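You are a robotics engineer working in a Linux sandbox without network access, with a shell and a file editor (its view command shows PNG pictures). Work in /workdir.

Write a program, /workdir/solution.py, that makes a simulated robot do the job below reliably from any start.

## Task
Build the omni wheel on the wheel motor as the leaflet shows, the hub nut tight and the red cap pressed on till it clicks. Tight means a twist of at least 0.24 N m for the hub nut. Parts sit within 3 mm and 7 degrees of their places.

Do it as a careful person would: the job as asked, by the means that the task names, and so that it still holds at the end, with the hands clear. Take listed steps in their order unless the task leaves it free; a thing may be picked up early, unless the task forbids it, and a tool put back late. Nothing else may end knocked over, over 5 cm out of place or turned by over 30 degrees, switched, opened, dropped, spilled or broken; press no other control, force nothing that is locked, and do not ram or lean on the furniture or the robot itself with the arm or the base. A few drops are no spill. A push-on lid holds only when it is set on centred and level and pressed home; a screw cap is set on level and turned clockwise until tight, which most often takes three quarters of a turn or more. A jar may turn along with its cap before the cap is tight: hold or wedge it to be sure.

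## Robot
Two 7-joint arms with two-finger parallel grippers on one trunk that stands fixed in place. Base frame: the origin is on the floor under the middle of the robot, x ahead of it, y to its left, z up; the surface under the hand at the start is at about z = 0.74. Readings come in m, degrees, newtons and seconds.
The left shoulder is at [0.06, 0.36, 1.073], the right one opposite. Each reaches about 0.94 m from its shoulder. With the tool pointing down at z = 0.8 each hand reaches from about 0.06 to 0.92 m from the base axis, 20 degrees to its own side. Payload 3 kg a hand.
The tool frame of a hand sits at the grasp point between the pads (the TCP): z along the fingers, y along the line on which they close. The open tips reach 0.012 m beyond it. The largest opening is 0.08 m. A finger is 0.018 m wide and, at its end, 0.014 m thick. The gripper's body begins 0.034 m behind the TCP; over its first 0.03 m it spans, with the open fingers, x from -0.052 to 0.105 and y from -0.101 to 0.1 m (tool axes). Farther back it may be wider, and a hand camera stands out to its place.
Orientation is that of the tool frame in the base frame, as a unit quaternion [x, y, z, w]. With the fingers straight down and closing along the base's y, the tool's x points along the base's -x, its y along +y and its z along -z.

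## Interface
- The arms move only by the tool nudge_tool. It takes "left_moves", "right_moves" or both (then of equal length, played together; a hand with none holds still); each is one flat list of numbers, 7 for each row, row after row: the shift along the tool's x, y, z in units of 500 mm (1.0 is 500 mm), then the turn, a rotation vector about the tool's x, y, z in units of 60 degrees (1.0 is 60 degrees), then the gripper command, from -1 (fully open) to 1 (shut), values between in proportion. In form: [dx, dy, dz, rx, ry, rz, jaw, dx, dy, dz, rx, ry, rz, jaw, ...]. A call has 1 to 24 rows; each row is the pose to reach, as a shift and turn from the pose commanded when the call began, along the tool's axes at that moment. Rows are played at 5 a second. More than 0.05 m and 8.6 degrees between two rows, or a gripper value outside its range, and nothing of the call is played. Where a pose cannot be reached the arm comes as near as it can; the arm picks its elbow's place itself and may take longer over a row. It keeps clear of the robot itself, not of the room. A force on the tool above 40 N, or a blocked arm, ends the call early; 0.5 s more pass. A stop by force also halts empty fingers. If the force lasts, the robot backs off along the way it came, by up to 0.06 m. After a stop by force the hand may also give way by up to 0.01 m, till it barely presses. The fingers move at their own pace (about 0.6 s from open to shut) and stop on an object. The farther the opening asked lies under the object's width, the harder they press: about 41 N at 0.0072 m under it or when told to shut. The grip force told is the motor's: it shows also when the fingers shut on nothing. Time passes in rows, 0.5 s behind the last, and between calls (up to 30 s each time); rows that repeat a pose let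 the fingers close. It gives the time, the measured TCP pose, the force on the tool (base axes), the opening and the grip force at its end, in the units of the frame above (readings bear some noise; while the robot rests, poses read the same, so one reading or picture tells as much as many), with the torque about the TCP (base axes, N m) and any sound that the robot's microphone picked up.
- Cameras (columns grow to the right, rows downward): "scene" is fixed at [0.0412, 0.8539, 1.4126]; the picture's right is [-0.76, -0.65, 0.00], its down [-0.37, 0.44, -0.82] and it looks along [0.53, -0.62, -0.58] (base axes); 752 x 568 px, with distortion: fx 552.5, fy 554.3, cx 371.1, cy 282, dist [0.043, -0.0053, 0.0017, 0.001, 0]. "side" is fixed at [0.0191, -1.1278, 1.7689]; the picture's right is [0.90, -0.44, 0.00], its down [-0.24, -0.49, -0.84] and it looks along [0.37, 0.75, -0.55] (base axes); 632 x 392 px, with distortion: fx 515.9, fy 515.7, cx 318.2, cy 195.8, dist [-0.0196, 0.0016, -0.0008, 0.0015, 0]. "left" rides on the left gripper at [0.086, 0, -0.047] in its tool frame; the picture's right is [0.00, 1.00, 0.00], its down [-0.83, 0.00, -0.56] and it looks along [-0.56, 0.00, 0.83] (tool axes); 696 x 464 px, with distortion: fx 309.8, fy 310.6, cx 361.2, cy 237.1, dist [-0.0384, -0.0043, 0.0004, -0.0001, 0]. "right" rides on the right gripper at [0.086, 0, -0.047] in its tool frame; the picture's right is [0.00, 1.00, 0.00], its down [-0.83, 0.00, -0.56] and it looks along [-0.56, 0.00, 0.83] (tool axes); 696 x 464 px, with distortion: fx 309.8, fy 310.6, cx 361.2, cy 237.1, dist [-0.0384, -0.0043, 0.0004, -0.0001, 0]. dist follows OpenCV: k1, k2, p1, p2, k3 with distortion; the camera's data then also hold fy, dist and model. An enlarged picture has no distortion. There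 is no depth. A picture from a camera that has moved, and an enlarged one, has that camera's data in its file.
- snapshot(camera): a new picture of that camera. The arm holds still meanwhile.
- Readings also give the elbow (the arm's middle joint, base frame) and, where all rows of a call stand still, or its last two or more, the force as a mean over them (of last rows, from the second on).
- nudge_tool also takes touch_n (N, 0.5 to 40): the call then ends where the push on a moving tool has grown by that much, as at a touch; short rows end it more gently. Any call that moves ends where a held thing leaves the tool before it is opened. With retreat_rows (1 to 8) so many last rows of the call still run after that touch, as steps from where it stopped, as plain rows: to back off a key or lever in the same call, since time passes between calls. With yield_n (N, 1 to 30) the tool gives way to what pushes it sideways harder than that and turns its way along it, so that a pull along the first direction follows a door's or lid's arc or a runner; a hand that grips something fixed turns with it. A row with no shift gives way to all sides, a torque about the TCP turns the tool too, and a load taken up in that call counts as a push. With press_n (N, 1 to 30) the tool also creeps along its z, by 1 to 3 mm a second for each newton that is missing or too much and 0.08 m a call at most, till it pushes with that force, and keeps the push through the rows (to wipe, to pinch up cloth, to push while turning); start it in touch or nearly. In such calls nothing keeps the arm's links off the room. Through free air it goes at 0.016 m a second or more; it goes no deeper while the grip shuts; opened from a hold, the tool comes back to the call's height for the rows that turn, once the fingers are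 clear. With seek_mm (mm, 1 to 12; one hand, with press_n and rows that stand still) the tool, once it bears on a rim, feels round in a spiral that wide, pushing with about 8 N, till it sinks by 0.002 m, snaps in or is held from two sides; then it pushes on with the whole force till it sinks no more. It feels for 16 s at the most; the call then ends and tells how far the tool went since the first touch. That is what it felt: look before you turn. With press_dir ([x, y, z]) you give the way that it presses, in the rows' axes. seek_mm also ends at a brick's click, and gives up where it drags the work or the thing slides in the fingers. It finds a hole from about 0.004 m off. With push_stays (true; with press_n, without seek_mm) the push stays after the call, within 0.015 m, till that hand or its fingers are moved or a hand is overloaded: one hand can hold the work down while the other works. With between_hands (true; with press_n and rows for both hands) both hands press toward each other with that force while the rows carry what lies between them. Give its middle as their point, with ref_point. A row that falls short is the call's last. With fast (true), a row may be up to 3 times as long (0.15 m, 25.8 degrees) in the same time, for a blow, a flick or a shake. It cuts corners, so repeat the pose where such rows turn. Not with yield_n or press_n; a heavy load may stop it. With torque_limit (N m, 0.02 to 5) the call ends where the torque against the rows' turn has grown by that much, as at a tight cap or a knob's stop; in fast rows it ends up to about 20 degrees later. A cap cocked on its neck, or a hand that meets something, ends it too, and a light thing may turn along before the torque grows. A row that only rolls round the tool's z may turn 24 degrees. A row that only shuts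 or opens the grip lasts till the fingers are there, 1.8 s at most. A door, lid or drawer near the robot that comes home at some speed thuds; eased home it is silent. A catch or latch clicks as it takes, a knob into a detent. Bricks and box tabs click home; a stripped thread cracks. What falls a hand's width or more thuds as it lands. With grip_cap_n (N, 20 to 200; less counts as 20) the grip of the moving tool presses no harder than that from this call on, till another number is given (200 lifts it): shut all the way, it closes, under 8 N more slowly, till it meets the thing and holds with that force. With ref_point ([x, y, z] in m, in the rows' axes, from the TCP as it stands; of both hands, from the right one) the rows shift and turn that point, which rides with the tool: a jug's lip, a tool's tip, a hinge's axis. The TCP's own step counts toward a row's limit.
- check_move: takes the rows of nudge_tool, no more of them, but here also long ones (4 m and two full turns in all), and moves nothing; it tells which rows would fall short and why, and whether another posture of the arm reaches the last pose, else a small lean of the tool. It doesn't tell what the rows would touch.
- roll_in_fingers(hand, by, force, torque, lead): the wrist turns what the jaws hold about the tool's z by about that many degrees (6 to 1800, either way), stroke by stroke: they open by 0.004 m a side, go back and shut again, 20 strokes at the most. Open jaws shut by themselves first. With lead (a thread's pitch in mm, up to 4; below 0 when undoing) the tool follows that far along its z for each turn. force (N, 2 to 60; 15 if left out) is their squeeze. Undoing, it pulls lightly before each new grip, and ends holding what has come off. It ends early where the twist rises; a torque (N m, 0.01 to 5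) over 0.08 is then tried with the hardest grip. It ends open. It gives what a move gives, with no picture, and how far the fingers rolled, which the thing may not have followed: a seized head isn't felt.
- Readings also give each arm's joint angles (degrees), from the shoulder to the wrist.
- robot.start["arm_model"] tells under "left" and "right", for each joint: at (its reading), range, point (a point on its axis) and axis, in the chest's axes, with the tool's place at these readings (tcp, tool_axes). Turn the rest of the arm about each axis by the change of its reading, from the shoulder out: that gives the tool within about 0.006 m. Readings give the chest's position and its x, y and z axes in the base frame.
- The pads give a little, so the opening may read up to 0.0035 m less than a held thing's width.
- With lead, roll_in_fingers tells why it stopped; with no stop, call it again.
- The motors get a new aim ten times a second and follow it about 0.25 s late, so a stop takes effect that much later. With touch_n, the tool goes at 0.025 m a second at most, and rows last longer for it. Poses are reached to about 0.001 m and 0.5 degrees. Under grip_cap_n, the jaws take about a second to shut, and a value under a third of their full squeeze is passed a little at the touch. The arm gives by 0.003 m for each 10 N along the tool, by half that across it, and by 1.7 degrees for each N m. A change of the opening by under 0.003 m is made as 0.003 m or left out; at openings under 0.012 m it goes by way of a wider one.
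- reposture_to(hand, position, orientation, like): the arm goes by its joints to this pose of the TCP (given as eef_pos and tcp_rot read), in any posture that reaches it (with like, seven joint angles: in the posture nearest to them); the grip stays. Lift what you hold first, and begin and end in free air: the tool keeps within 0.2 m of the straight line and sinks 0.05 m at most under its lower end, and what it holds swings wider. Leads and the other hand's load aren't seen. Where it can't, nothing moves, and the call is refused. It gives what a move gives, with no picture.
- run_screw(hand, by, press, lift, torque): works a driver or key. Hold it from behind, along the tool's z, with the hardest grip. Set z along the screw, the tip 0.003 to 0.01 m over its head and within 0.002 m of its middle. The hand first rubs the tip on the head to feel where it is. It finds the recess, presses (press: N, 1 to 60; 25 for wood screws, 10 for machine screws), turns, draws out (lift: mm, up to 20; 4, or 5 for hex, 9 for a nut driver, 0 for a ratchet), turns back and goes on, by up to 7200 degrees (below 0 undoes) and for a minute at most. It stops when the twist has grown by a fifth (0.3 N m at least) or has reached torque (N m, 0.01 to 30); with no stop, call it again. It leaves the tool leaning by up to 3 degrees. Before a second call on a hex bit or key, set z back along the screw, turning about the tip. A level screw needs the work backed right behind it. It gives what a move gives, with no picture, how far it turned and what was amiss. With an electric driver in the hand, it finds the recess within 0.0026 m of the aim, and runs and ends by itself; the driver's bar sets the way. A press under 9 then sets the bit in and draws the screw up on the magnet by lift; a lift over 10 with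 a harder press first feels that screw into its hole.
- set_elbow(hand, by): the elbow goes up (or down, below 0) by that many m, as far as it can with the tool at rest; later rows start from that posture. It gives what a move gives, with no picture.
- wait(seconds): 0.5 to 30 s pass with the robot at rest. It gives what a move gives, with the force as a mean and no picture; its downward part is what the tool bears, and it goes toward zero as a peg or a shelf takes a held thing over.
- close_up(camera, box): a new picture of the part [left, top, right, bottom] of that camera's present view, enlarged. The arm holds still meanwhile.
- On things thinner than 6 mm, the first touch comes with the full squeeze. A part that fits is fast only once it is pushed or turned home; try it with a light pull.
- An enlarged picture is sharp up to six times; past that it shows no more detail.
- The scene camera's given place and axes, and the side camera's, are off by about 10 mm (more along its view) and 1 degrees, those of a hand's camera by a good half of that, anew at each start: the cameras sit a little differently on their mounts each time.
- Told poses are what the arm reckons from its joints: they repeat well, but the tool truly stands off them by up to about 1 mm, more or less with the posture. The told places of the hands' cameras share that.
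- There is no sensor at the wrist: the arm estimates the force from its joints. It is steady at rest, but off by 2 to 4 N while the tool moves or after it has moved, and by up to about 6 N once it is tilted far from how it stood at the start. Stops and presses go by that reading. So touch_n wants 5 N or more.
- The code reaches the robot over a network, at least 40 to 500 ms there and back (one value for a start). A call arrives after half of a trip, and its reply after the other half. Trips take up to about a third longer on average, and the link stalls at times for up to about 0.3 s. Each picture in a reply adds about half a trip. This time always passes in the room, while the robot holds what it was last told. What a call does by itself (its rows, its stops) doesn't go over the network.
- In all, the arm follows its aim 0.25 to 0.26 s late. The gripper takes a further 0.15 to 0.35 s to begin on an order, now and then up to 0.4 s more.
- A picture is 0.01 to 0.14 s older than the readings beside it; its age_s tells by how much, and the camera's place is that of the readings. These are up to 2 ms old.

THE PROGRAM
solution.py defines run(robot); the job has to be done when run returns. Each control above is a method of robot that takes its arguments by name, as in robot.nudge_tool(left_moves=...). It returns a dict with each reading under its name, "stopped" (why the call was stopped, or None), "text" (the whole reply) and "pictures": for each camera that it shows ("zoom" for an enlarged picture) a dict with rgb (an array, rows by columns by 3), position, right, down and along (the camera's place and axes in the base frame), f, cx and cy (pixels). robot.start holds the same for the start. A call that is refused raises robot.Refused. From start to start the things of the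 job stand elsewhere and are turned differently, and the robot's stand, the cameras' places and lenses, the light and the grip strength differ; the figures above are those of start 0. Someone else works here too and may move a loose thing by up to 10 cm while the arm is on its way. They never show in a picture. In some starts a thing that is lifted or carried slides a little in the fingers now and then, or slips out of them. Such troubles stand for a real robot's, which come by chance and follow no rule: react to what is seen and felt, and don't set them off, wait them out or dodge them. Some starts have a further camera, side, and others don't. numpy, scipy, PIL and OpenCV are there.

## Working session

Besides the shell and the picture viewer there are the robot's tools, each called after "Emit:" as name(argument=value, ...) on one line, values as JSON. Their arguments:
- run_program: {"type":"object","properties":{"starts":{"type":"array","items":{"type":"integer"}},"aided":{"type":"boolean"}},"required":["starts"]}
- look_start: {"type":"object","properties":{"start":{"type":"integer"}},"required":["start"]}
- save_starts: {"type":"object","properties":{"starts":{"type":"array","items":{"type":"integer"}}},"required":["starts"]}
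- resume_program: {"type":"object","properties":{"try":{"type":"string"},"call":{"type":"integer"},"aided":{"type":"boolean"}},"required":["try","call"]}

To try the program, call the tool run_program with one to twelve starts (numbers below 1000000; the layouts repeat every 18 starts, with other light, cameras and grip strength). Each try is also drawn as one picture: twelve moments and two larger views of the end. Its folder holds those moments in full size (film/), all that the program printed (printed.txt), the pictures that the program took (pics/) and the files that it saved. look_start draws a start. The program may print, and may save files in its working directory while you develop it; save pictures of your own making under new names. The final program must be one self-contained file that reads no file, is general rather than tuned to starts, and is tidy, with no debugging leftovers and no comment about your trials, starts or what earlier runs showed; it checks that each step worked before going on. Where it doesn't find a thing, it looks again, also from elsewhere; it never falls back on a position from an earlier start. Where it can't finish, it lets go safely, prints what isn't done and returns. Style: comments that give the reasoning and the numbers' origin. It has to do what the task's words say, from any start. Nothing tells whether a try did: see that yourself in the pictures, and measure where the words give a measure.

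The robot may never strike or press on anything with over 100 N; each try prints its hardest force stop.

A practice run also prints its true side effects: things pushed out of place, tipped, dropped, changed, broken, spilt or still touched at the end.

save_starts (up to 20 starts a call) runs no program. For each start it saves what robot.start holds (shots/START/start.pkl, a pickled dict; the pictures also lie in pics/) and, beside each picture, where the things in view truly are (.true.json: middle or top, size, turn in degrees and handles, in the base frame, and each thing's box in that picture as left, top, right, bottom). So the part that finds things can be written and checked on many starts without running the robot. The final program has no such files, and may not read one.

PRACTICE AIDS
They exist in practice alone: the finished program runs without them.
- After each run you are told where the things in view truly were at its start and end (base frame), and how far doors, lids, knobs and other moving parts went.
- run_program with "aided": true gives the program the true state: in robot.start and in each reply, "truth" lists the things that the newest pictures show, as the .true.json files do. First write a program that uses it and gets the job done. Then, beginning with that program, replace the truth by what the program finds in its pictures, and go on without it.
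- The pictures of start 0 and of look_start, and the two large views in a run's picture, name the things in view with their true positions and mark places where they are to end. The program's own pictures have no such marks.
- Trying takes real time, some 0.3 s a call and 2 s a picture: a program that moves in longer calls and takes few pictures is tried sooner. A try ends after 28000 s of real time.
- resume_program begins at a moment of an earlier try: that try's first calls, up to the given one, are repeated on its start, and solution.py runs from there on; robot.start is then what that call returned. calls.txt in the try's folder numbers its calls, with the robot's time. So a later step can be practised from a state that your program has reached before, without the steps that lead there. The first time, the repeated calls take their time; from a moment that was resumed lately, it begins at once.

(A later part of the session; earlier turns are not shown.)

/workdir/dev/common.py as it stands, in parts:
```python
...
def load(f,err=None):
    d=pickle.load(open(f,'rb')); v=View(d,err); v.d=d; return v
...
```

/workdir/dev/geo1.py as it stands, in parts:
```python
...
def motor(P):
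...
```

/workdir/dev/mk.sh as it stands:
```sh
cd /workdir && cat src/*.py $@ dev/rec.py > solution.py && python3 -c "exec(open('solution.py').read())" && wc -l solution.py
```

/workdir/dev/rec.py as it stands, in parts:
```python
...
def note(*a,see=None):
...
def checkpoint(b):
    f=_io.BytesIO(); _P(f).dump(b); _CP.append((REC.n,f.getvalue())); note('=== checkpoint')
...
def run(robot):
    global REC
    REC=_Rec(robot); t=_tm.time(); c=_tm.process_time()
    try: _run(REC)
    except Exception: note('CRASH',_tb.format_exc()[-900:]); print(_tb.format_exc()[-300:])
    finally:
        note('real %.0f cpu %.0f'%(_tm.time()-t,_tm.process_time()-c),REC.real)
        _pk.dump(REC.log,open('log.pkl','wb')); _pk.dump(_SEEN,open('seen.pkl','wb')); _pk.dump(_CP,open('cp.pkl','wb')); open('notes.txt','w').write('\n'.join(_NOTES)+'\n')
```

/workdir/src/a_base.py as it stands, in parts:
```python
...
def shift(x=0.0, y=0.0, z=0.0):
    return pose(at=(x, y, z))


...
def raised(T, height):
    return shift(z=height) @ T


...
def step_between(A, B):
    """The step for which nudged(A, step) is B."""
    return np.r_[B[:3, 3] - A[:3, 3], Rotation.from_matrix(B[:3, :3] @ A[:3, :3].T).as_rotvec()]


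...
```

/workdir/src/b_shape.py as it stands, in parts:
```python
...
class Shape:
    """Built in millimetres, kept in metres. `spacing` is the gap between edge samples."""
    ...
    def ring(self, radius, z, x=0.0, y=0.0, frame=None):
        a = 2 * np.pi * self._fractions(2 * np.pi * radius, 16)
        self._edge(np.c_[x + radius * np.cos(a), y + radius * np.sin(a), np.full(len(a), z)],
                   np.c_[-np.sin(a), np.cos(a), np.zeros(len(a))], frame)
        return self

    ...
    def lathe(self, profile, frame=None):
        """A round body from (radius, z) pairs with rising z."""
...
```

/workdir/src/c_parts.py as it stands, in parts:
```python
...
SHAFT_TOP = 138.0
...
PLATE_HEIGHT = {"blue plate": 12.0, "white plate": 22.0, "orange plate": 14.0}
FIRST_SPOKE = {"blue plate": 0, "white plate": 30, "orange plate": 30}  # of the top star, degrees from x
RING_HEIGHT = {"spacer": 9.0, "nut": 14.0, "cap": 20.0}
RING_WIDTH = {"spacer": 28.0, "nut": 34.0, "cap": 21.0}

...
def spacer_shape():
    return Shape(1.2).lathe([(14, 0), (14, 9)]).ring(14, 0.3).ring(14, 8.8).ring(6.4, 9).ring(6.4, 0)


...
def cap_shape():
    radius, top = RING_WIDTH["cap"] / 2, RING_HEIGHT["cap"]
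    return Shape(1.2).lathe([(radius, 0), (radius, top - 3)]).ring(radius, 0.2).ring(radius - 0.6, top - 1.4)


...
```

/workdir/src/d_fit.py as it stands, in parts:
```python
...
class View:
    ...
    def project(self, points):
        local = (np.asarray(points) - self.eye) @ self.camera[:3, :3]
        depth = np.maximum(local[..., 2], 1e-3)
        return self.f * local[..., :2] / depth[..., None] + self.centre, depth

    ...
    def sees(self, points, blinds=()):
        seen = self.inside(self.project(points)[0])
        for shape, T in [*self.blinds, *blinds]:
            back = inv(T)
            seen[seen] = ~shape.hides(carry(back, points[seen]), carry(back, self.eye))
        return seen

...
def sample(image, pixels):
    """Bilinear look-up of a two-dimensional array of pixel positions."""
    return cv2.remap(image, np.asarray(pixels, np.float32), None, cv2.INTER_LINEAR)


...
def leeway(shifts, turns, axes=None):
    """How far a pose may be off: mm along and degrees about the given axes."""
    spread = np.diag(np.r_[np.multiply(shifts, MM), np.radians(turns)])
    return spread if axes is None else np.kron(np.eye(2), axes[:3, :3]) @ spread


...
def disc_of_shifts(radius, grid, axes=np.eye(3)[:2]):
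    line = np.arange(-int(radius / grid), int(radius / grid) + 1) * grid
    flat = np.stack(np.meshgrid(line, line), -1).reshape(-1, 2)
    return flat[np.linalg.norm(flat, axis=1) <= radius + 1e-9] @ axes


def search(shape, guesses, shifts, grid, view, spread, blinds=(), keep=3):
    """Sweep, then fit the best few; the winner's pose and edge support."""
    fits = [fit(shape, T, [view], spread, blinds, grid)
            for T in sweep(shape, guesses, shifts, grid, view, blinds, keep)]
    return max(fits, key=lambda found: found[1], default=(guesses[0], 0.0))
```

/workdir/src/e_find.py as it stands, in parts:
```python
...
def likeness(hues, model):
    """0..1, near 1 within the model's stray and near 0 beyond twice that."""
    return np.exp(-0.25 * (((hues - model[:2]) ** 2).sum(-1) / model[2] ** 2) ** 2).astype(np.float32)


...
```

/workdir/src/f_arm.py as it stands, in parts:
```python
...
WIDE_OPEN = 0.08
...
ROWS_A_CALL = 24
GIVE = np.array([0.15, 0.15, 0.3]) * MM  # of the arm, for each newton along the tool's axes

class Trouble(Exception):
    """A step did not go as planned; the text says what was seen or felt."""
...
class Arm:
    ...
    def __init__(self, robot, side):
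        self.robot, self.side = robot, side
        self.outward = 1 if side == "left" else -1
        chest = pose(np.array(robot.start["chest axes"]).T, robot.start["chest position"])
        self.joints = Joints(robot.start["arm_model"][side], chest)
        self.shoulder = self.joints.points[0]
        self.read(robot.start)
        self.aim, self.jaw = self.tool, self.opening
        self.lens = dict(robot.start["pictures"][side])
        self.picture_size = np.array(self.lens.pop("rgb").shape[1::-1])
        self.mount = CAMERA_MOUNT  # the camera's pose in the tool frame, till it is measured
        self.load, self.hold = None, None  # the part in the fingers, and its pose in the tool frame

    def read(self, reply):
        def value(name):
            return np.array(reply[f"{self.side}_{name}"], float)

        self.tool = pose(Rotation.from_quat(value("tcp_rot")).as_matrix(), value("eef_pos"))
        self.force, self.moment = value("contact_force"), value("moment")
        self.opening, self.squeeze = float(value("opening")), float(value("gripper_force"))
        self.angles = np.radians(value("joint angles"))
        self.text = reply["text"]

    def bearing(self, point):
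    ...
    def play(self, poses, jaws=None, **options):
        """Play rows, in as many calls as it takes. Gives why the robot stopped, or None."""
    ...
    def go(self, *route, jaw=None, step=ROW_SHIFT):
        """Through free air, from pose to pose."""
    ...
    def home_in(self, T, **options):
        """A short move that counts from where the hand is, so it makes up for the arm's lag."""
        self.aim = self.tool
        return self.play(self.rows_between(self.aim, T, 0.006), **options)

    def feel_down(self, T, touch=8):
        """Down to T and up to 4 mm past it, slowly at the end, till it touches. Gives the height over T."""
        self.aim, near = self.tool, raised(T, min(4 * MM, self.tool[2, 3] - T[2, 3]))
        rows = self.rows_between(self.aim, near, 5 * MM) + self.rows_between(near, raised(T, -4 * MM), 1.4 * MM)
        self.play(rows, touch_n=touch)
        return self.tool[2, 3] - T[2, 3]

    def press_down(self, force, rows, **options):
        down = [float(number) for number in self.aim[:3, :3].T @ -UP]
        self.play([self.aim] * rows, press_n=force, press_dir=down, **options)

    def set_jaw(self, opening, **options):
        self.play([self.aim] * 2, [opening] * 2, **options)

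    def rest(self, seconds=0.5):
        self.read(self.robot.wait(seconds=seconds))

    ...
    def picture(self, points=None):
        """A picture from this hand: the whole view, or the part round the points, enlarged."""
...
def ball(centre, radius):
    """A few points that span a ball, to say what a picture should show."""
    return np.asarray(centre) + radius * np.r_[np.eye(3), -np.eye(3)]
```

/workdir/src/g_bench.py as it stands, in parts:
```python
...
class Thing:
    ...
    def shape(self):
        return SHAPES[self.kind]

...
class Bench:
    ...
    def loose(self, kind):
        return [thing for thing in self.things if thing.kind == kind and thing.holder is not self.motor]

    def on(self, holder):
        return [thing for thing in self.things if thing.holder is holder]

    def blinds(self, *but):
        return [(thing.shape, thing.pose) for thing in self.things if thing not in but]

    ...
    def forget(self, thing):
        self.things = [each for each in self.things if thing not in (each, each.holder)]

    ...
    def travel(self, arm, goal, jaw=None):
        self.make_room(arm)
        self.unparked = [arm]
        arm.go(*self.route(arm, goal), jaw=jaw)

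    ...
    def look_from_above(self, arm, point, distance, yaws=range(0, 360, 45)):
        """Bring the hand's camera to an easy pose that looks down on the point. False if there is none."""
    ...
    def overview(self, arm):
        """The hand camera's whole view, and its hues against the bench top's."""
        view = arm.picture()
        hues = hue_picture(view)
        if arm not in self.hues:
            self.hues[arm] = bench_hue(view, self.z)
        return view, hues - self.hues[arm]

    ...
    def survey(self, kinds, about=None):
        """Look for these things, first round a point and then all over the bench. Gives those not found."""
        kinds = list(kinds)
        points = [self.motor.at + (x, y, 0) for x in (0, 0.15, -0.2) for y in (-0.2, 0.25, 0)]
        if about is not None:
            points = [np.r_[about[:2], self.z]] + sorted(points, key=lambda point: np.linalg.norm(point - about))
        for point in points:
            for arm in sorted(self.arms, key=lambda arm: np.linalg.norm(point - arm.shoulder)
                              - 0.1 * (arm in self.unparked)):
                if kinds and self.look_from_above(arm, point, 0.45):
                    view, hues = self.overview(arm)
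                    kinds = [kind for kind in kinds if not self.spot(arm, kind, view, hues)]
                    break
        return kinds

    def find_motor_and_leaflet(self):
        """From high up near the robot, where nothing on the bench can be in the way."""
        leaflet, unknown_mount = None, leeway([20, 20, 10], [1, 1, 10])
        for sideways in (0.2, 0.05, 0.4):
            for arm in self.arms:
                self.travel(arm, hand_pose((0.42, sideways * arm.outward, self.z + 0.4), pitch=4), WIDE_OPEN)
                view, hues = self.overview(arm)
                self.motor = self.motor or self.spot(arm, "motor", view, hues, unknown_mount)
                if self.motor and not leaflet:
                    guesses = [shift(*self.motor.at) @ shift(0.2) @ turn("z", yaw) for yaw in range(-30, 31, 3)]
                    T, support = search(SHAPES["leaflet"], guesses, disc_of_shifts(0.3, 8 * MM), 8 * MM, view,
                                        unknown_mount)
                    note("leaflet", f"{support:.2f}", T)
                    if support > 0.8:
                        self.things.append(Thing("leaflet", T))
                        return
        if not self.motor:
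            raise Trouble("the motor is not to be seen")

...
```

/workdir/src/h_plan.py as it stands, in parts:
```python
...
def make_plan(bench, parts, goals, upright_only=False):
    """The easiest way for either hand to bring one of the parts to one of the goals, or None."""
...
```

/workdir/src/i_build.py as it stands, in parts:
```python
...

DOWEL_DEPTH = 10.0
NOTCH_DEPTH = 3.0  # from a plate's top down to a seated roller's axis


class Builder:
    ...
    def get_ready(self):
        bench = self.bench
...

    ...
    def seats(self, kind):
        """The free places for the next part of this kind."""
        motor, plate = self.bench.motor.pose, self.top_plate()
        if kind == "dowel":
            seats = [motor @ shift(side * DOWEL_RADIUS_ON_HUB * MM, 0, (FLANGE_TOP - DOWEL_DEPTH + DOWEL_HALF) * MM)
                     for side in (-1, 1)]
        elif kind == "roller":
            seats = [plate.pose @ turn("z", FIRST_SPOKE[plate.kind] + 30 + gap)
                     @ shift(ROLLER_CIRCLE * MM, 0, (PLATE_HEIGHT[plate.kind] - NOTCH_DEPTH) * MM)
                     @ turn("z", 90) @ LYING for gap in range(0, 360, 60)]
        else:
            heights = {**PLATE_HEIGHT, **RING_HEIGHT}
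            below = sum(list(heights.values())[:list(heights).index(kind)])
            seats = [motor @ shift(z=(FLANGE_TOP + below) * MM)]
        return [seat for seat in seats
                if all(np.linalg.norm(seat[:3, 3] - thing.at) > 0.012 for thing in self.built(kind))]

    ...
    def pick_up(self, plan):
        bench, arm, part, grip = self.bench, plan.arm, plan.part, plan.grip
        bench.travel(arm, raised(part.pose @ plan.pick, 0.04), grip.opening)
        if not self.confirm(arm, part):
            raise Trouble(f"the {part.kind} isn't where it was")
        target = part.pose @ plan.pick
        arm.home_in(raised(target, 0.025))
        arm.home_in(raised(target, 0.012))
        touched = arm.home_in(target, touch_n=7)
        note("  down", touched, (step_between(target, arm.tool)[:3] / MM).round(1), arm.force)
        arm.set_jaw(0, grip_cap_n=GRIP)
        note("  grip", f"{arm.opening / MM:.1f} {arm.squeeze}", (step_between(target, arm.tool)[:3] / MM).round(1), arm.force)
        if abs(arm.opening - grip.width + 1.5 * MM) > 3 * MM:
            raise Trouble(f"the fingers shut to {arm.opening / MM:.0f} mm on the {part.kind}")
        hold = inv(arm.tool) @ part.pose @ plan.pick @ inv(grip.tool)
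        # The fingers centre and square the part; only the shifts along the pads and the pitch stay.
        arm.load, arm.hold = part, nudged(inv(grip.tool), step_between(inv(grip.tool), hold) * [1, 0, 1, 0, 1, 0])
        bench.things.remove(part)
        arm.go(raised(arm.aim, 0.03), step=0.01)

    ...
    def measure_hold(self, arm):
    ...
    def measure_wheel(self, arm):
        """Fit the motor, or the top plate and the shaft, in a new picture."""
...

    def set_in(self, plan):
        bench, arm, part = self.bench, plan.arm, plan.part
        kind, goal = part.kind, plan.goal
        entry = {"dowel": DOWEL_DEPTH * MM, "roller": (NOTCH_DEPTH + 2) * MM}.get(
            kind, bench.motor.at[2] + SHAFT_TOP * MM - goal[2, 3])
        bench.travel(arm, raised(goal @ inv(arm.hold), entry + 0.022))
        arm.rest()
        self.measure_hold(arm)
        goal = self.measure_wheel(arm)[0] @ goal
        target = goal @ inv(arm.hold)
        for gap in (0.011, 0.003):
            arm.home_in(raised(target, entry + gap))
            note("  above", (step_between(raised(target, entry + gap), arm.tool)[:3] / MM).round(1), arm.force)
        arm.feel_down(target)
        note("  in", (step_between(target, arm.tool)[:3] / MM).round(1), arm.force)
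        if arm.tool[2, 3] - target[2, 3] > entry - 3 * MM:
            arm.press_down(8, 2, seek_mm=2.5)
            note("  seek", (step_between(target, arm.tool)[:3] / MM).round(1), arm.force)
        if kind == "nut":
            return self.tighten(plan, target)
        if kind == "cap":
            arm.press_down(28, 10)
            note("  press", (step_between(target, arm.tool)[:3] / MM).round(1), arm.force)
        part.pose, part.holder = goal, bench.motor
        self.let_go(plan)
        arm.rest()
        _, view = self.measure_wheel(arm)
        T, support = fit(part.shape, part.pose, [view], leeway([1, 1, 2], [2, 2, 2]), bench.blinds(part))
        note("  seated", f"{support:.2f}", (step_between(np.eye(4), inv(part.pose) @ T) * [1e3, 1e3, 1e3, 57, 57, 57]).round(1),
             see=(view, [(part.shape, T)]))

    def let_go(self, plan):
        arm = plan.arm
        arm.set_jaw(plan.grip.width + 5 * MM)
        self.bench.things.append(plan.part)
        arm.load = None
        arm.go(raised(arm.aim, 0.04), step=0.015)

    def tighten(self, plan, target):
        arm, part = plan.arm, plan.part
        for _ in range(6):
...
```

View /workdir/runs/015_start0/film.png

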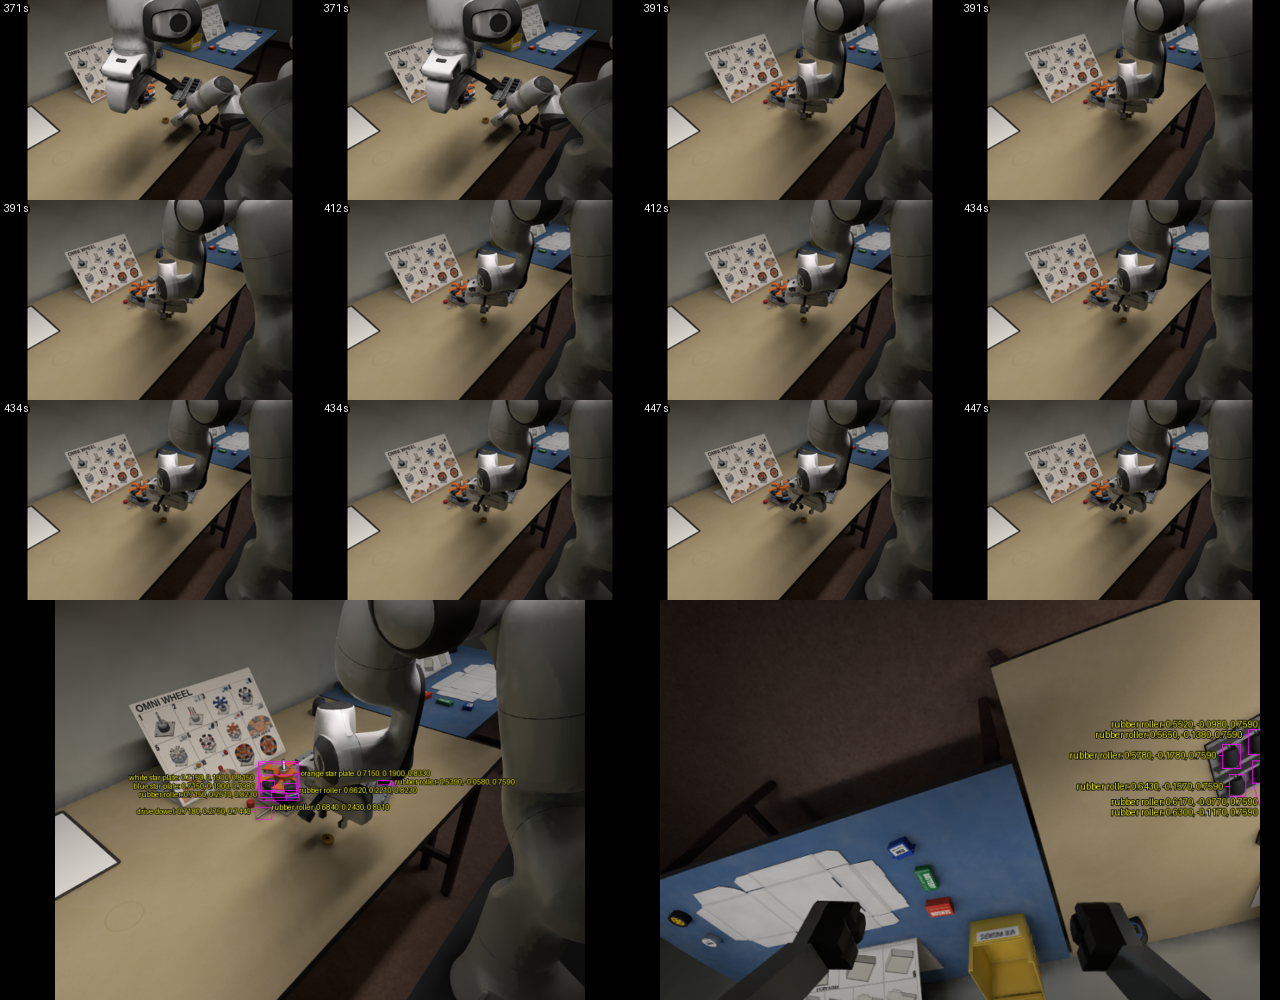

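```bash
cd /workdir; python3 - <<'E'
def sub(p,old,new):
    s=open(p).read(); assert s.count(old)==1,(p,old,s.count(old)); open(p,'w').write(s.replace(old,new))
sub('src/c_parts.py','{"spacer": 9.0, "nut": 14.0, "cap": 20.0}','{"spacer": 10.0, "nut": 14.0, "cap": 20.0}')
sub('src/c_parts.py','"cap": 21.0}','"cap": 22.0}')
sub('src/c_parts.py','lathe([(14, 0), (14, 9)]).ring(14, 0.3).ring(14, 8.8).ring(6.4, 9).ring(6.4, 0)','lathe([(14, 0), (14, 10)]).ring(14, 0.6).ring(14, 9.4).ring(6.4, 9.8).ring(6.4, 0.2)')
sub('src/c_parts.py','''    radius, top = RING_WIDTH["cap"] / 2, RING_HEIGHT["cap"]
    return Shape(1.2).lathe([(radius, 0), (radius, top - 3)]).ring(radius, 0.2).ring(radius - 0.6, top - 1.4)
''','''    return Shape(1.2).lathe([(10.9, 0), (10.9, 17)]).ring(10.9, 0.2).ring(10.2, 19.3)
''')
sub('src/f_arm.py','''    def press_down(self, force, rows, **options):
        down = [float(number) for number in self.aim[:3, :3].T @ -UP]
        self.play([self.aim] * rows, press_n=force, press_dir=down, **options)
''','''    def press_down(self, T, force, rows, **options):
        """Press, then take the load off again. Gives the height over T under the load."""
        down = [float(number) for number in self.aim[:3, :3].T @ -UP]
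        self.play([self.aim] * rows, press_n=force, press_dir=down, **options)
        height = self.tool[2, 3] - T[2, 3]
        note("  pressed", (step_between(T, self.tool)[:3] / MM).round(1), self.force)
        self.play([raised(self.aim, GIVE * max(self.force[2], 0))])
        note("  eased", (step_between(T, self.tool)[:3] / MM).round(1), self.force)
        self.aim = self.tool
        return height
''')
sub('src/f_arm.py','''GIVE = np.array([0.15, 0.15, 0.3]) * MM  # of the arm, for each newton along the tool's axes''','''GIVE = 0.5 * MM  # how far the told pose runs ahead of a pressing hand, for each newton''')
sub('src/f_arm.py','''        self.text = reply["text"]
''','''        self.heard += str(reply.get("heard", ""))
''')
sub('src/f_arm.py','''        self.read(robot.start)
''','''        self.heard = ""
        self.read(robot.start)
''')
sub('src/g_bench.py','''    def find_motor_and_leaflet(self):''','''    def free_spots(self, part):
        """A few places on bare bench, near the part and well clear of the wheel, to stand it on."""
        middle = np.array([0.5, np.clip(part.at[1], -0.2, 0.4), self.z])
        arm = next((arm for arm in self.nearest_arms(middle) if self.look_from_above(arm, middle, 0.45)), None)
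        if not arm:
            return []
        view, hues = self.overview(arm)
        bare, cloud = likeness(hues, BENCH_HUE), self.cloud(part)
        radius = np.linalg.norm(part.shape.corners, axis=1).max()
        spots = []
        for spot in middle + disc_of_shifts(0.3, 0.04):
            patch = spot + disc_of_shifts(radius + 0.04, 0.008)
            if (abs(spot[0] - 0.52) < 0.15 and np.linalg.norm(spot - self.motor.at) > 0.19 + radius
                    and np.linalg.norm((cloud - spot)[:, :2], axis=1).min() > radius + 0.05
                    and np.linalg.norm(spot - part.at) > 0.05 and view.sees(patch).all()
                    and sample(bare, view.project(patch)[0][None]).min() > 0.4):
                spots.append(shift(*spot))
        return sorted(spots, key=lambda T: np.linalg.norm(T[:3, 3] - part.at))[:12:3]

    def nearest_arms(self, point):
        return sorted(self.arms, key=lambda arm: np.linalg.norm(point - arm.shoulder) - 0.1 * (arm in self.unparked))

    def find_motor_and_leaflet(self):''')
sub('src/g_bench.py','''            for arm in sorted(self.arms, key=lambda arm: np.linalg.norm(point - arm.shoulder)
                              - 0.1 * (arm in self.unparked)):
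''','''            for arm in self.nearest_arms(point):
''')
s=open('src/i_build.py').read()
s=s[:s.index("    def set_in(self, plan):")]
s=s.replace('''        else:
            heights = {**PLATE_HEIGHT''','''        elif kind == "cap":
            seats = [motor @ shift(z=(SHAFT_TOP - CAP_DEPTH) * MM)]
        else:
            heights = {**PLATE_HEIGHT''').replace('DOWEL_DEPTH = 10.0\n','DOWEL_DEPTH = 10.0\nCAP_DEPTH = 10.0\nHOME = {"dowel": 6, "roller": 3, "spacer": 5, "nut": 15, "cap": 7}\n')
s+='''    def set_in(self, plan):
        bench, arm, part = self.bench, plan.arm, plan.part
        kind, goal = part.kind, plan.goal
        entry = {"dowel": DOWEL_DEPTH * MM, "roller": (NOTCH_DEPTH + 2) * MM}.get(
            kind, bench.motor.at[2] + SHAFT_TOP * MM - goal[2, 3])
        for attempt in range(3):
            bench.travel(arm, raised(goal @ inv(arm.hold), entry + 0.022))
            arm.rest()
            self.measure_hold(arm)
            goal = self.measure_wheel(arm)[0] @ goal
            target = goal @ inv(arm.hold)
            for gap in (0.011, 0.003):
                arm.home_in(raised(target, entry + gap))
                note("  above", (step_between(raised(target, entry + gap), arm.tool)[:3] / MM).round(1), arm.force)
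            arm.heard = ""
            height = arm.feel_down(target)
            note("  in", kind, (step_between(target, arm.tool)[:3] / MM).round(1), arm.force)
            for _ in range(2):
                if height > HOME.get(kind, 8) * MM:
                    sunk = height - arm.press_down(target, 8, 2, seek_mm=2.5)
                    if sunk < 2.5 * MM:
                        break
                    height = arm.feel_down(target)
                    note("  in2", kind, (step_between(target, arm.tool)[:3] / MM).round(1), arm.force)
            if abs(arm.opening - plan.grip.width + 1.5 * MM) > 3 * MM:
                raise Trouble(f"the {kind} has left the fingers")
            if height < HOME.get(kind, 8) * MM:
                break
            note("RETRY", kind)
            arm.go(raised(arm.aim, max(entry - height, 0) + 0.02), step=0.01)
        else:
            raise Trouble(f"the {kind} stops {height / MM:.0f} mm above its seat")
        part.pose, part.holder = goal, bench.motor
        if kind == "nut":
            self.tighten(plan, target)
        if kind == "cap":
            if "snap" not in arm.heard:
                arm.press_down(target, 26, 10)
            note("  cap heard", arm.heard)
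        self.let_go(plan)
        arm.rest()
        _, view = self.measure_wheel(arm)
        T, support = fit(part.shape, part.pose, [view], leeway([1, 1, 2], [2, 2, 2]), bench.blinds(part))
        note("  seated", kind, f"{support:.2f}", (step_between(np.eye(4), inv(part.pose) @ T) * [1e3, 1e3, 1e3, 57, 57, 57]).round(1),
             see=(view, [(part.shape, T)]))

    def set_down(self, plan):
        arm, part = plan.arm, plan.part
        self.bench.travel(arm, raised(plan.goal @ inv(arm.hold), 0.03))
        arm.rest()
        self.measure_hold(arm)
        height = arm.feel_down(plan.goal @ inv(arm.hold))
        note("  set down", part.kind, height / MM, plan.goal)
        part.pose, part.holder = plan.goal, None
        self.let_go(plan)

    def let_go(self, plan):
        arm = plan.arm
        arm.set_jaw(plan.grip.width + 5 * MM)
        self.bench.things.append(plan.part)
        arm.load = None
        arm.go(raised(arm.aim, 0.04), step=0.015)

    def tighten(self, plan, target):
        arm, part = plan.arm, plan.part
        for _ in range(4):
            reply = self.robot.roll_in_fingers(hand=arm.side, by=1080, force=25, torque=0.3, lead=1.5)
            arm.read(reply)
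            arm.aim, arm.jaw = arm.tool, arm.opening
            note("  roll", reply["stopped"], (step_between(target, arm.tool)[:3] / MM).round(1), arm.force, arm.moment, arm.opening)
            view = arm.picture(ball(arm.tool[:3, 3] - 0.01 * UP, 0.03))
            T, support = search(part.shape, [raised(part.pose, z * MM) for z in range(-2, 20)], disc_of_shifts(MM, MM), MM, view, leeway([.5, .5, 2], [1, 1, .1]))
            note("  nut at", (T[2, 3] - part.at[2]) / MM, support, see=(view, [(part.shape, T)]))
            if reply["stopped"]:
                break
        checkpoint(self)

    def shift_aside(self, part):
        plan = make_plan(self.bench, [part], self.bench.free_spots(part))
        if not plan:
            raise Trouble(f"no hand can take the {part.kind}")
        self.pick_up(plan)
        self.set_down(plan)

    def recover(self):
        bench = self.bench
        for arm in bench.unparked:
            arm.rest()
            arm.aim = arm.tool
            note("RECOVER", arm.side, arm.load and arm.load.kind, arm.opening, arm.tool)
            if arm.load and arm.opening > 3 * MM:
                raise Trouble("still holding")
            part, at = arm.load or self.wanted, arm.tool[:3, 3]
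            arm.load = None
            arm.set_jaw(min(arm.opening + 0.006, WIDE_OPEN))
            arm.go(raised(arm.aim, 0.04))
            thing = part.holder or part
            bench.forget(thing)
            bench.survey([thing.kind], at)
            note("AFTER", [(t.kind, t.at.round(3)) for t in bench.loose(thing.kind)], len(bench.loose(part.kind)))

    def add(self, kind):
        for _ in range(4):
            try:
                if not self.bench.loose(kind):
                    raise RuntimeError("lost " + kind)
                plan = make_plan(self.bench, self.bench.loose(kind), self.seats(kind), upright_only=kind == "nut")
                if not plan:
                    note("NOPLAN", kind)
                    self.shift_aside(self.bench.loose(kind)[0])
                    continue
                self.pick_up(plan)
                return self.set_in(plan)
            except Trouble as trouble:
                note("TROUBLE", trouble)
                self.recover()
        raise RuntimeError("gave up " + kind)


GRIP = 40
STEPS = ["dowel"] * 2 + ["blue plate"] + ["roller"] * 6 + ["white plate"] + ["roller"] * 6 + ["orange plate", "spacer", "nut", "cap"]


def run(robot):
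    builder = Builder(robot)
    builder.get_ready()
    for kind in RING_HEIGHT:
        for part in builder.bench.loose(kind):
            if np.linalg.norm(part.at - builder.bench.motor.at) < 0.14:
                checkpoint(builder)
                builder.shift_aside(part)
    for kind in STEPS:
        checkpoint(builder)
        builder.add(kind)
    note("DONE")
'''
s=s.replace('''        bench.travel(arm, raised(part.pose @ plan.pick, 0.04), grip.opening)
''','''        self.wanted = part
        bench.travel(arm, raised(part.pose @ plan.pick, 0.04), grip.opening)
''')
open('src/i_build.py','w').write(s)
E
sed -i 's/print(_tb.format_exc()\[-300:\])/print(_tb.format_exc()[-110:])/' dev/rec.py
sh dev/mk.sh
```

```text
1569 solution.py
```

Emit:
run_program(starts=[0,1,2,3,4,5,6,7])

```text
start 0: the program ran to its end; ended at 191 s after 120 calls; force stops 0; side effects: none; picture: runs/016_start0/film.png
truly, at the start (base frame, m): blue star plate middle [0.691, 0.386, 0.746], turned 96.0 degrees; white star plate middle [0.584, 0.601, 0.751], turned -107.0 degrees; orange star plate middle [0.882, 0.511, 0.747], turned -74.0 degrees; rubber roller middle [0.514, 0.022, 0.759], turned 18.0 degrees; rubber roller middle [0.527, -0.018, 0.759], turned 18.0 degrees; rubber roller middle [0.539, -0.058, 0.759], turned 18.0 degrees; rubber roller middle [0.552, -0.098, 0.759], turned 18.0 degrees; rubber roller middle [0.565, -0.138, 0.759], turned 18.0 degrees; rubber roller middle [0.578, -0.178, 0.759], turned 18.0 degrees; rubber roller middle [0.579, 0.043, 0.759], turned 18.0 degrees; rubber roller middle [0.591, 0.003, 0.759], turned 18.0 degrees; rubber roller middle [0.604, -0.037, 0.759], turned 18.0 degrees; rubber roller middle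 [0.617, -0.077, 0.759], turned 18.0 degrees; rubber roller middle [0.63, -0.117, 0.759], turned 18.0 degrees; rubber roller middle [0.643, -0.157, 0.759], turned 18.0 degrees; drive dowel middle [0.818, -0.004, 0.772], turned -89.0 degrees
truly, at the end (base frame, m): blue star plate middle [0.691, 0.386, 0.746], turned 96.0 degrees; white star plate middle [0.584, 0.601, 0.751], turned -107.0 degrees; orange star plate middle [0.882, 0.511, 0.747], turned -74.0 degrees; rubber roller middle [0.514, 0.022, 0.759], turned 18.0 degrees; rubber roller middle [0.527, -0.018, 0.759], turned 18.0 degrees; rubber roller middle [0.539, -0.058, 0.759], turned 18.0 degrees; rubber roller middle [0.552, -0.098, 0.759], turned 18.0 degrees; rubber roller middle [0.565, -0.138, 0.759], turned 18.0 degrees; rubber roller middle [0.578, -0.178, 0.759], turned 18.0 degrees; rubber roller middle [0.579, 0.043, 0.759], turned 18.0 degrees; rubber roller middle [0.591, 0.003, 0.759], turned 18.0 degrees; rubber roller middle [0.604, -0.037, 0.759], turned 18.0 degrees; rubber roller middle [0.617, -0.077, 0.759], turned 18.0 degrees; rubber roller middle [0.63, -0.117, 0.759], turned 18.0 degrees; rubber roller middle [0.643, -0.157, 0.759], turned 18.0 degrees; drive dowel middle [0.715, 0.171, 0.81], turned -30.0 degrees
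in candidates
    height, half, _ = FOOTPRINTS[name]
                      ~~~~~~~~~~^^^^^^
KeyError: 'dowel'

start 1: the program ran to its end; ended at 492 s after 391 calls; force stops 0; side effects: none; picture: runs/016_start1/film.png
truly, at the start (base frame, m): blue star plate middle [0.478, 0.143, 0.746], turned -64.0 degrees; white star plate middle [0.493, 0.356, 0.751], turned -99.0 degrees; orange star plate middle [0.732, 0.248, 0.747], turned 156.0 degrees; rubber roller middle [0.565, -0.174, 0.759], turned -2.0 degrees; rubber roller middle [0.564, -0.216, 0.759], turned -2.0 degrees; rubber roller middle [0.562, -0.258, 0.759], turned -2.0 degrees; rubber roller middle [0.56, -0.3, 0.759], turned -2.0 degrees; rubber roller middle [0.559, -0.342, 0.759], turned -2.0 degrees; rubber roller middle [0.557, -0.384, 0.759], turned -2.0 degrees; rubber roller middle [0.633, -0.176, 0.759], turned -2.0 degrees; rubber roller middle [0.632, -0.218, 0.759], turned -2.0 degrees; rubber roller middle [0.63, -0.26, 0.759], turned -2.0 degrees; rubber roller middle [0.628, -0.302, 0.759], turned -2.0 degrees; rubber roller middle [0.627, -0.344, 0.759], turned -2.0 degrees; rubber roller middle [0.625, -0.386, 0.759], turned -2.0 degrees; drive dowel middle [0.712, -0.333, 0.772], turned -54.0 degrees
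truly, at the end (base frame, m): blue star plate middle [0.615, -0.01, 0.798], turned -91.0 degrees; white star plate middle [0.615, -0.01, 0.815], turned -91.0 degrees; orange star plate middle [0.732, 0.248, 0.747], turned 156.0 degrees; rubber roller middle [0.613, -0.072, 0.823], turned -1.0 degrees; rubber roller middle [0.647, 0.043, 0.801], turned -31.0 degrees; rubber roller middle [0.553, -0.008, 0.801], turned -91.0 degrees; rubber roller middle [0.583, -0.063, 0.801], turned -31.0 degrees; rubber roller middle [0.677, -0.011, 0.801], turned 89.0 degrees; rubber roller middle [0.645, -0.064, 0.801], turned 29.0 degrees; rubber roller middle [0.633, -0.176, 0.759], turned -2.0 degrees; rubber roller middle [0.632, -0.218, 0.759], turned -2.0 degrees; rubber roller middle [0.668, 0.021, 0.823], turned 119.0 degrees; rubber roller middle [0.561, -0.04, 0.823], turned -61.0 degrees; rubber roller middle [0.668, -0.041, 0.823], turned 59.0 degrees; rubber roller middle [0.585, 0.044, 0.801], turned 28.0 degrees; drive dowel middle [0.615, 0.009, 0.81], turned -33.0 degrees
OKE[plate.kind] + 30 + gap)
             ^^^^^^^^^^
AttributeError: 'NoneType' object has no attribute 'pose'

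start 2: the program ran to its end; ended at 613 s after 394 calls; force stops 0; side effects: none; picture: runs/016_start2/film.png
truly, at the start (base frame, m): blue star plate middle [0.517, 0.227, 0.746], turned 90.0 degrees; white star plate middle [0.557, 0.484, 0.751], turned -107.0 degrees; orange star plate middle [0.767, 0.384, 0.747], turned -74.0 degrees; rubber roller middle [0.507, -0.005, 0.759], turned 4.0 degrees; rubber roller middle [0.51, -0.047, 0.759], turned 4.0 degrees; rubber roller middle [0.513, -0.088, 0.759], turned 4.0 degrees; rubber roller middle [0.516, -0.13, 0.759], turned 4.0 degrees; rubber roller middle [0.518, -0.172, 0.759], turned 4.0 degrees; rubber roller middle [0.521, -0.214, 0.759], turned 4.0 degrees; rubber roller middle [0.575, 0.0, 0.759], turned 4.0 degrees; rubber roller middle [0.578, -0.042, 0.759], turned 4.0 degrees; rubber roller middle [0.58, -0.084, 0.759], turned 4.0 degrees; rubber roller middle [0.583, -0.126, 0.759], turned 4.0 degrees; rubber roller middle [0.586, -0.167, 0.759], turned 4.0 degrees; rubber roller middle [0.589, -0.209, 0.759], turned 4.0 degrees; drive dowel middle [0.716, -0.111, 0.772], turned -95.0 degrees
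truly, at the end (base frame, m): blue star plate middle [0.665, 0.14, 0.798], turned 90.0 degrees; white star plate middle [0.665, 0.14, 0.815], turned -90.0 degrees; orange star plate middle [0.767, 0.384, 0.747], turned -74.0 degrees; rubber roller middle [0.634, 0.194, 0.801], turned 31.0 degrees; rubber roller middle [0.696, 0.194, 0.801], turned -30.0 degrees; rubber roller middle [0.603, 0.14, 0.801], turned 90.0 degrees; rubber roller middle [0.612, 0.171, 0.823], turned 60.0 degrees; rubber roller middle [0.696, 0.086, 0.801], turned 30.0 degrees; rubber roller middle [0.634, 0.087, 0.801], turned -30.0 degrees; rubber roller middle [0.727, 0.14, 0.801], turned -90.0 degrees; rubber roller middle [0.664, 0.202, 0.823], turned 0.0 degrees; rubber roller middle [0.719, 0.171, 0.823], turned -60.0 degrees; rubber roller middle [0.612, 0.11, 0.823], turned 120.0 degrees; rubber roller middle [0.586, -0.168, 0.759], turned 4.0 degrees; rubber roller middle [0.666, 0.078, 0.823], turned 0.0 degrees; drive dowel middle [0.665, 0.121, 0.81], turned -43.0 degrees
OKE[plate.kind] + 30 + gap)
             ^^^^^^^^^^
AttributeError: 'NoneType' object has no attribute 'pose'

start 3: the program ran to its end; ended at 346 s after 237 calls; force stops 0; side effects: none; picture: runs/016_start3/film.png
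truly, at the start (base frame, m): blue star plate middle [0.458, 0.175, 0.746], turned 85.0 degrees; white star plate middle [0.534, 0.472, 0.751], turned 91.0 degrees; orange star plate middle [0.668, 0.28, 0.747], turned -83.0 degrees; rubber roller middle [0.494, -0.147, 0.759], turned 8.0 degrees; rubber roller middle [0.5, -0.188, 0.759], turned 8.0 degrees; rubber roller middle [0.506, -0.23, 0.759], turned 8.0 degrees; rubber roller middle [0.512, -0.272, 0.759], turned 8.0 degrees; rubber roller middle [0.518, -0.313, 0.759], turned 8.0 degrees; rubber roller middle [0.524, -0.355, 0.759], turned 8.0 degrees; rubber roller middle [0.561, -0.137, 0.759], turned 8.0 degrees; rubber roller middle [0.567, -0.179, 0.759], turned 8.0 degrees; rubber roller middle [0.573, -0.22, 0.759], turned 8.0 degrees; rubber roller middle [0.579, -0.262, 0.759], turned 8.0 degrees; rubber roller middle [0.585, -0.303, 0.759], turned 8.0 degrees; rubber roller middle [0.591, -0.345, 0.759], turned 8.0 degrees; drive dowel middle [0.69, -0.14, 0.772], turned -59.0 degrees
truly, at the end (base frame, m): blue star plate middle [0.565, 0.04, 0.798], turned 90.0 degrees; white star plate middle [0.534, 0.472, 0.751], turned 91.0 degrees; orange star plate middle [0.668, 0.28, 0.747], turned -83.0 degrees; rubber roller middle [0.494, -0.147, 0.759], turned 8.0 degrees; rubber roller middle [0.534, -0.013, 0.801], turned -30.0 degrees; rubber roller middle [0.506, -0.23, 0.759], turned 8.0 degrees; rubber roller middle [0.596, -0.013, 0.801], turned 30.0 degrees; rubber roller middle [0.518, -0.313, 0.759], turned 8.0 degrees; rubber roller middle [0.627, 0.04, 0.801], turned 90.0 degrees; rubber roller middle [0.561, -0.137, 0.759], turned 8.0 degrees; rubber roller middle [0.567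, -0.179, 0.759], turned 8.0 degrees; rubber roller middle [0.573, -0.22, 0.759], turned 8.0 degrees; rubber roller middle [0.579, -0.262, 0.759], turned 8.0 degrees; rubber roller middle [0.585, -0.303, 0.759], turned 8.0 degrees; rubber roller middle [0.591, -0.345, 0.759], turned 8.0 degrees; drive dowel middle [0.565, 0.021, 0.81], turned 1.0 degrees
OKE[plate.kind] + 30 + gap)
             ^^^^^^^^^^
AttributeError: 'NoneType' object has no attribute 'pose'

start 4: the program ran to its end; ended at 558 s after 384 calls; force stops 0; side effects: none; picture: runs/016_start4/film.png
truly, at the start (base frame, m): blue star plate middle [0.625, 0.246, 0.746], turned 149.0 degrees; white star plate middle [0.633, 0.461, 0.751], turned -138.0 degrees; orange star plate middle [0.911, 0.338, 0.747], turned -61.0 degrees; rubber roller middle [0.615, -0.15, 0.759], turned 7.0 degrees; rubber roller middle [0.619, -0.192, 0.759], turned 7.0 degrees; rubber roller middle [0.624, -0.233, 0.759], turned 7.0 degrees; rubber roller middle [0.629, -0.275, 0.759], turned 7.0 degrees; rubber roller middle [0.634, -0.317, 0.759], turned 7.0 degrees; rubber roller middle [0.639, -0.358, 0.759], turned 7.0 degrees; rubber roller middle [0.682, -0.142, 0.759], turned 7.0 degrees; rubber roller middle [0.687, -0.184, 0.759], turned 7.0 degrees; rubber roller middle [0.692, -0.225, 0.759], turned 7.0 degrees; rubber roller middle [0.697, -0.267, 0.759], turned 7.0 degrees; rubber roller middle [0.702, -0.309, 0.759], turned 7.0 degrees; rubber roller middle [0.706, -0.351, 0.759], turned 7.0 degrees; drive dowel middle [0.798, -0.249, 0.772], turned -82.0 degrees
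truly, at the end (base frame, m): blue star plate middle [0.665, 0.04, 0.798], turned 91.0 degrees; white star plate middle [0.665, 0.04, 0.815], turned -89.0 degrees; orange star plate middle [0.911, 0.338, 0.747], turned -61.0 degrees; rubber roller middle [0.633, 0.092, 0.801], turned 31.0 degrees; rubber roller middle [0.634, -0.014, 0.801], turned -29.0 degrees; rubber roller middle [0.603, 0.039, 0.801], turned -89.0 degrees; rubber roller middle [0.695, 0.094, 0.801], turned 151.0 degrees; rubber roller middle [0.696, -0.014, 0.801], turned 30.0 degrees; rubber roller middle [0.727, 0.04, 0.801], turned 91.0 degrees; rubber roller middle [0.611, 0.07, 0.823], turned -119.0 degrees; rubber roller middle [0.666, -0.022, 0.823], turned 1.0 degrees; rubber roller middle [0.612, 0.009, 0.823], turned -59.0 degrees; rubber roller middle [0.697, -0.267, 0.759], turned 7.0 degrees; rubber roller middle [0.719, 0.009, 0.823], turned 61.0 degrees; rubber roller middle [0.707, -0.351, 0.759], turned 7.0 degrees; drive dowel middle [0.665, 0.059, 0.81], turned -56.0 degrees
OKE[plate.kind] + 30 + gap)
             ^^^^^^^^^^
AttributeError: 'NoneType' object has no attribute 'pose'

start 5: the program ran to its end; ended at 510 s after 383 calls; force stops 0; side effects: none; picture: runs/016_start5/film.png
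truly, at the start (base frame, m): blue star plate middle [0.436, 0.177, 0.746], turned -100.0 degrees; white star plate middle [0.478, 0.422, 0.751], turned 93.0 degrees; orange star plate middle [0.745, 0.294, 0.747], turned 99.0 degrees; rubber roller middle [0.52, -0.048, 0.759], turned -14.0 degrees; rubber roller middle [0.51, -0.089, 0.759], turned -14.0 degrees; rubber roller middle [0.5, -0.129, 0.759], turned -14.0 degrees; rubber roller middle [0.49, -0.17, 0.759], turned -14.0 degrees; rubber roller middle [0.481, -0.211, 0.759], turned -14.0 degrees; rubber roller middle [0.471, -0.252, 0.759], turned -14.0 degrees; rubber roller middle [0.586, -0.064, 0.759], turned -14.0 degrees; rubber roller middle [0.576, -0.104, 0.759], turned -14.0 degrees; rubber roller middle [0.566, -0.145, 0.759], turned -14.0 degrees; rubber roller middle [0.556, -0.186, 0.759], turned -14.0 degrees; rubber roller middle [0.547, -0.227, 0.759], turned -14.0 degrees; rubber roller middle [0.537, -0.268, 0.759], turned -14.0 degrees; drive dowel middle [0.673, -0.276, 0.772], turned -62.0 degrees
truly, at the end (base frame, m): blue star plate middle [0.615, 0.04, 0.798], turned -90.0 degrees; white star plate middle [0.615, 0.04, 0.815], turned 90.0 degrees; orange star plate middle [0.745, 0.294, 0.747], turned 99.0 degrees; rubber roller middle [0.519, -0.049, 0.759], turned -13.0 degrees; rubber roller middle [0.562, 0.009, 0.823], turned -60.0 degrees; rubber roller middle [0.553, 0.04, 0.801], turned -89.0 degrees; rubber roller middle [0.584, -0.014, 0.801], turned -30.0 degrees; rubber roller middle [0.646, -0.014, 0.801], turned 31.0 degrees; rubber roller middle [0.583, 0.093, 0.801], turned -150.0 degrees; rubber roller middle [0.585, -0.065, 0.759], turned -13.0 degrees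; rubber roller middle [0.669, 0.01, 0.823], turned 60.0 degrees; rubber roller middle [0.645, 0.094, 0.801], turned -29.0 degrees; rubber roller middle [0.614, 0.102, 0.823], turned 1.0 degrees; rubber roller middle [0.616, -0.021, 0.823], turned 0.0 degrees; rubber roller middle [0.677, 0.041, 0.801], turned 90.0 degrees; drive dowel middle [0.615, 0.059, 0.81], turned -32.0 degrees
OKE[plate.kind] + 30 + gap)
             ^^^^^^^^^^
AttributeError: 'NoneType' object has no attribute 'pose'

start 6: the program ran to its end; ended at 719 s after 499 calls; force stops 0; side effects: none; picture: runs/016_start6/film.png
truly, at the start (base frame, m): blue star plate middle [0.535, 0.37, 0.746], turned -90.0 degrees; white star plate middle [0.368, 0.46, 0.751], turned 178.0 degrees; orange star plate middle [0.692, 0.49, 0.747], turned -89.0 degrees; rubber roller middle [0.498, -0.004, 0.759], turned 3.0 degrees; rubber roller middle [0.499, -0.046, 0.759], turned 3.0 degrees; rubber roller middle [0.501, -0.088, 0.759], turned 3.0 degrees; rubber roller middle [0.503, -0.13, 0.759], turned 3.0 degrees; rubber roller middle [0.505, -0.172, 0.759], turned 3.0 degrees; rubber roller middle [0.507, -0.214, 0.759], turned 3.0 degrees; rubber roller middle [0.565, -0.001, 0.759], turned 3.0 degrees; rubber roller middle [0.567, -0.043, 0.759], turned 3.0 degrees; rubber roller middle [0.569, -0.085, 0.759], turned 3.0 degrees; rubber roller middle [0.571, -0.127, 0.759], turned 3.0 degrees; rubber roller middle [0.573, -0.169, 0.759], turned 3.0 degrees; rubber roller middle [0.575, -0.211, 0.759], turned 3.0 degrees; drive dowel middle [0.761, -0.108, 0.772], turned -114.0 degrees
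truly, at the end (base frame, m): blue star plate middle [0.565, 0.19, 0.798], turned -89.0 degrees; white star plate middle [0.565, 0.19, 0.815], turned 90.0 degrees; orange star plate middle [0.565, 0.19, 0.833], turned -89.0 degrees; rubber roller middle [0.534, 0.244, 0.801], turned 31.0 degrees; rubber roller middle [0.596, 0.244, 0.801], turned -30.0 degrees; rubber roller middle [0.504, 0.189, 0.801], turned 91.0 degrees; rubber roller middle [0.536, 0.136, 0.801], turned -30.0 degrees; rubber roller middle [0.565, 0.128, 0.823], turned 0.0 degrees; rubber roller middle [0.597, 0.137, 0.801], turned 31.0 degrees; rubber roller middle [0.627, 0.191, 0.801], turned -89.0 degrees; rubber roller middle [0.564, 0.252, 0.823], turned 0.0 degrees; rubber roller middle [0.511, 0.22, 0.823], turned 61.0 degrees; rubber roller middle [0.618, 0.221, 0.823], turned -60.0 degrees; rubber roller middle [0.511, 0.159, 0.823], turned -59.0 degrees; rubber roller middle [0.619, 0.159, 0.823], turned 60.0 degrees; drive dowel middle [0.565, 0.171, 0.81], turned -77.0 degrees
^
  File "solution.py", line 1500, in add
    raise RuntimeError("gave up " + kind)
RuntimeError: gave up nut

start 7: the program ran to its end; ended at 44 s after 33 calls; force stops 0; side effects: none; picture: runs/016_start7/film.png
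truly, at the start (base frame, m): blue star plate middle [0.628, 0.198, 0.746], turned 98.0 degrees; white star plate middle [0.595, 0.502, 0.751], turned -151.0 degrees; orange star plate middle [0.866, 0.356, 0.747], turned 90.0 degrees; rubber roller middle [0.562, -0.083, 0.759], turned 9.0 degrees; rubber roller middle [0.568, -0.125, 0.759], turned 9.0 degrees; rubber roller middle [0.575, -0.166, 0.759], turned 9.0 degrees; rubber roller middle [0.582, -0.208, 0.759], turned 9.0 degrees; rubber roller middle [0.589, -0.249, 0.759], turned 9.0 degrees; rubber roller middle [0.595, -0.29, 0.759], turned 9.0 degrees; rubber roller middle [0.629, -0.072, 0.759], turned 9.0 degrees; rubber roller middle [0.636, -0.114, 0.759], turned 9.0 degrees; rubber roller middle [0.642, -0.155, 0.759], turned 9.0 degrees; rubber roller middle [0.649, -0.197, 0.759], turned 9.0 degrees; rubber roller middle [0.656, -0.238, 0.759], turned 9.0 degrees; rubber roller middle [0.662, -0.28, 0.759], turned 9.0 degrees; drive dowel middle [0.752, -0.135, 0.772], turned -69.0 degrees
truly, at the end (base frame, m): blue star plate middle [0.628, 0.198, 0.746], turned 98.0 degrees; white star plate middle [0.595, 0.502, 0.751], turned -151.0 degrees; orange star plate middle [0.866, 0.356, 0.747], turned 90.0 degrees; rubber roller middle [0.562, -0.083, 0.759], turned 9.0 degrees; rubber roller middle [0.568, -0.125, 0.759], turned 9.0 degrees; rubber roller middle [0.575, -0.166, 0.759], turned 9.0 degrees; rubber roller middle [0.582, -0.208, 0.759], turned 9.0 degrees; rubber roller middle [0.589, -0.249, 0.759], turned 9.0 degrees; rubber roller middle [0.595, -0.29, 0.759], turned 9.0 degrees; rubber roller middle [0.629, -0.072, 0.759], turned 9.0 degrees; rubber roller middle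 [0.636, -0.114, 0.759], turned 9.0 degrees; rubber roller middle [0.642, -0.155, 0.759], turned 9.0 degrees; rubber roller middle [0.649, -0.197, 0.759], turned 9.0 degrees; rubber roller middle [0.656, -0.238, 0.759], turned 9.0 degrees; rubber roller middle [0.662, -0.28, 0.759], turned 9.0 degrees; drive dowel middle [0.752, -0.135, 0.772], turned -69.0 degrees
ift_aside
    raise Trouble(f"no hand can take the {part.kind}")
<run_path>.Trouble: no hand can take the cap
```

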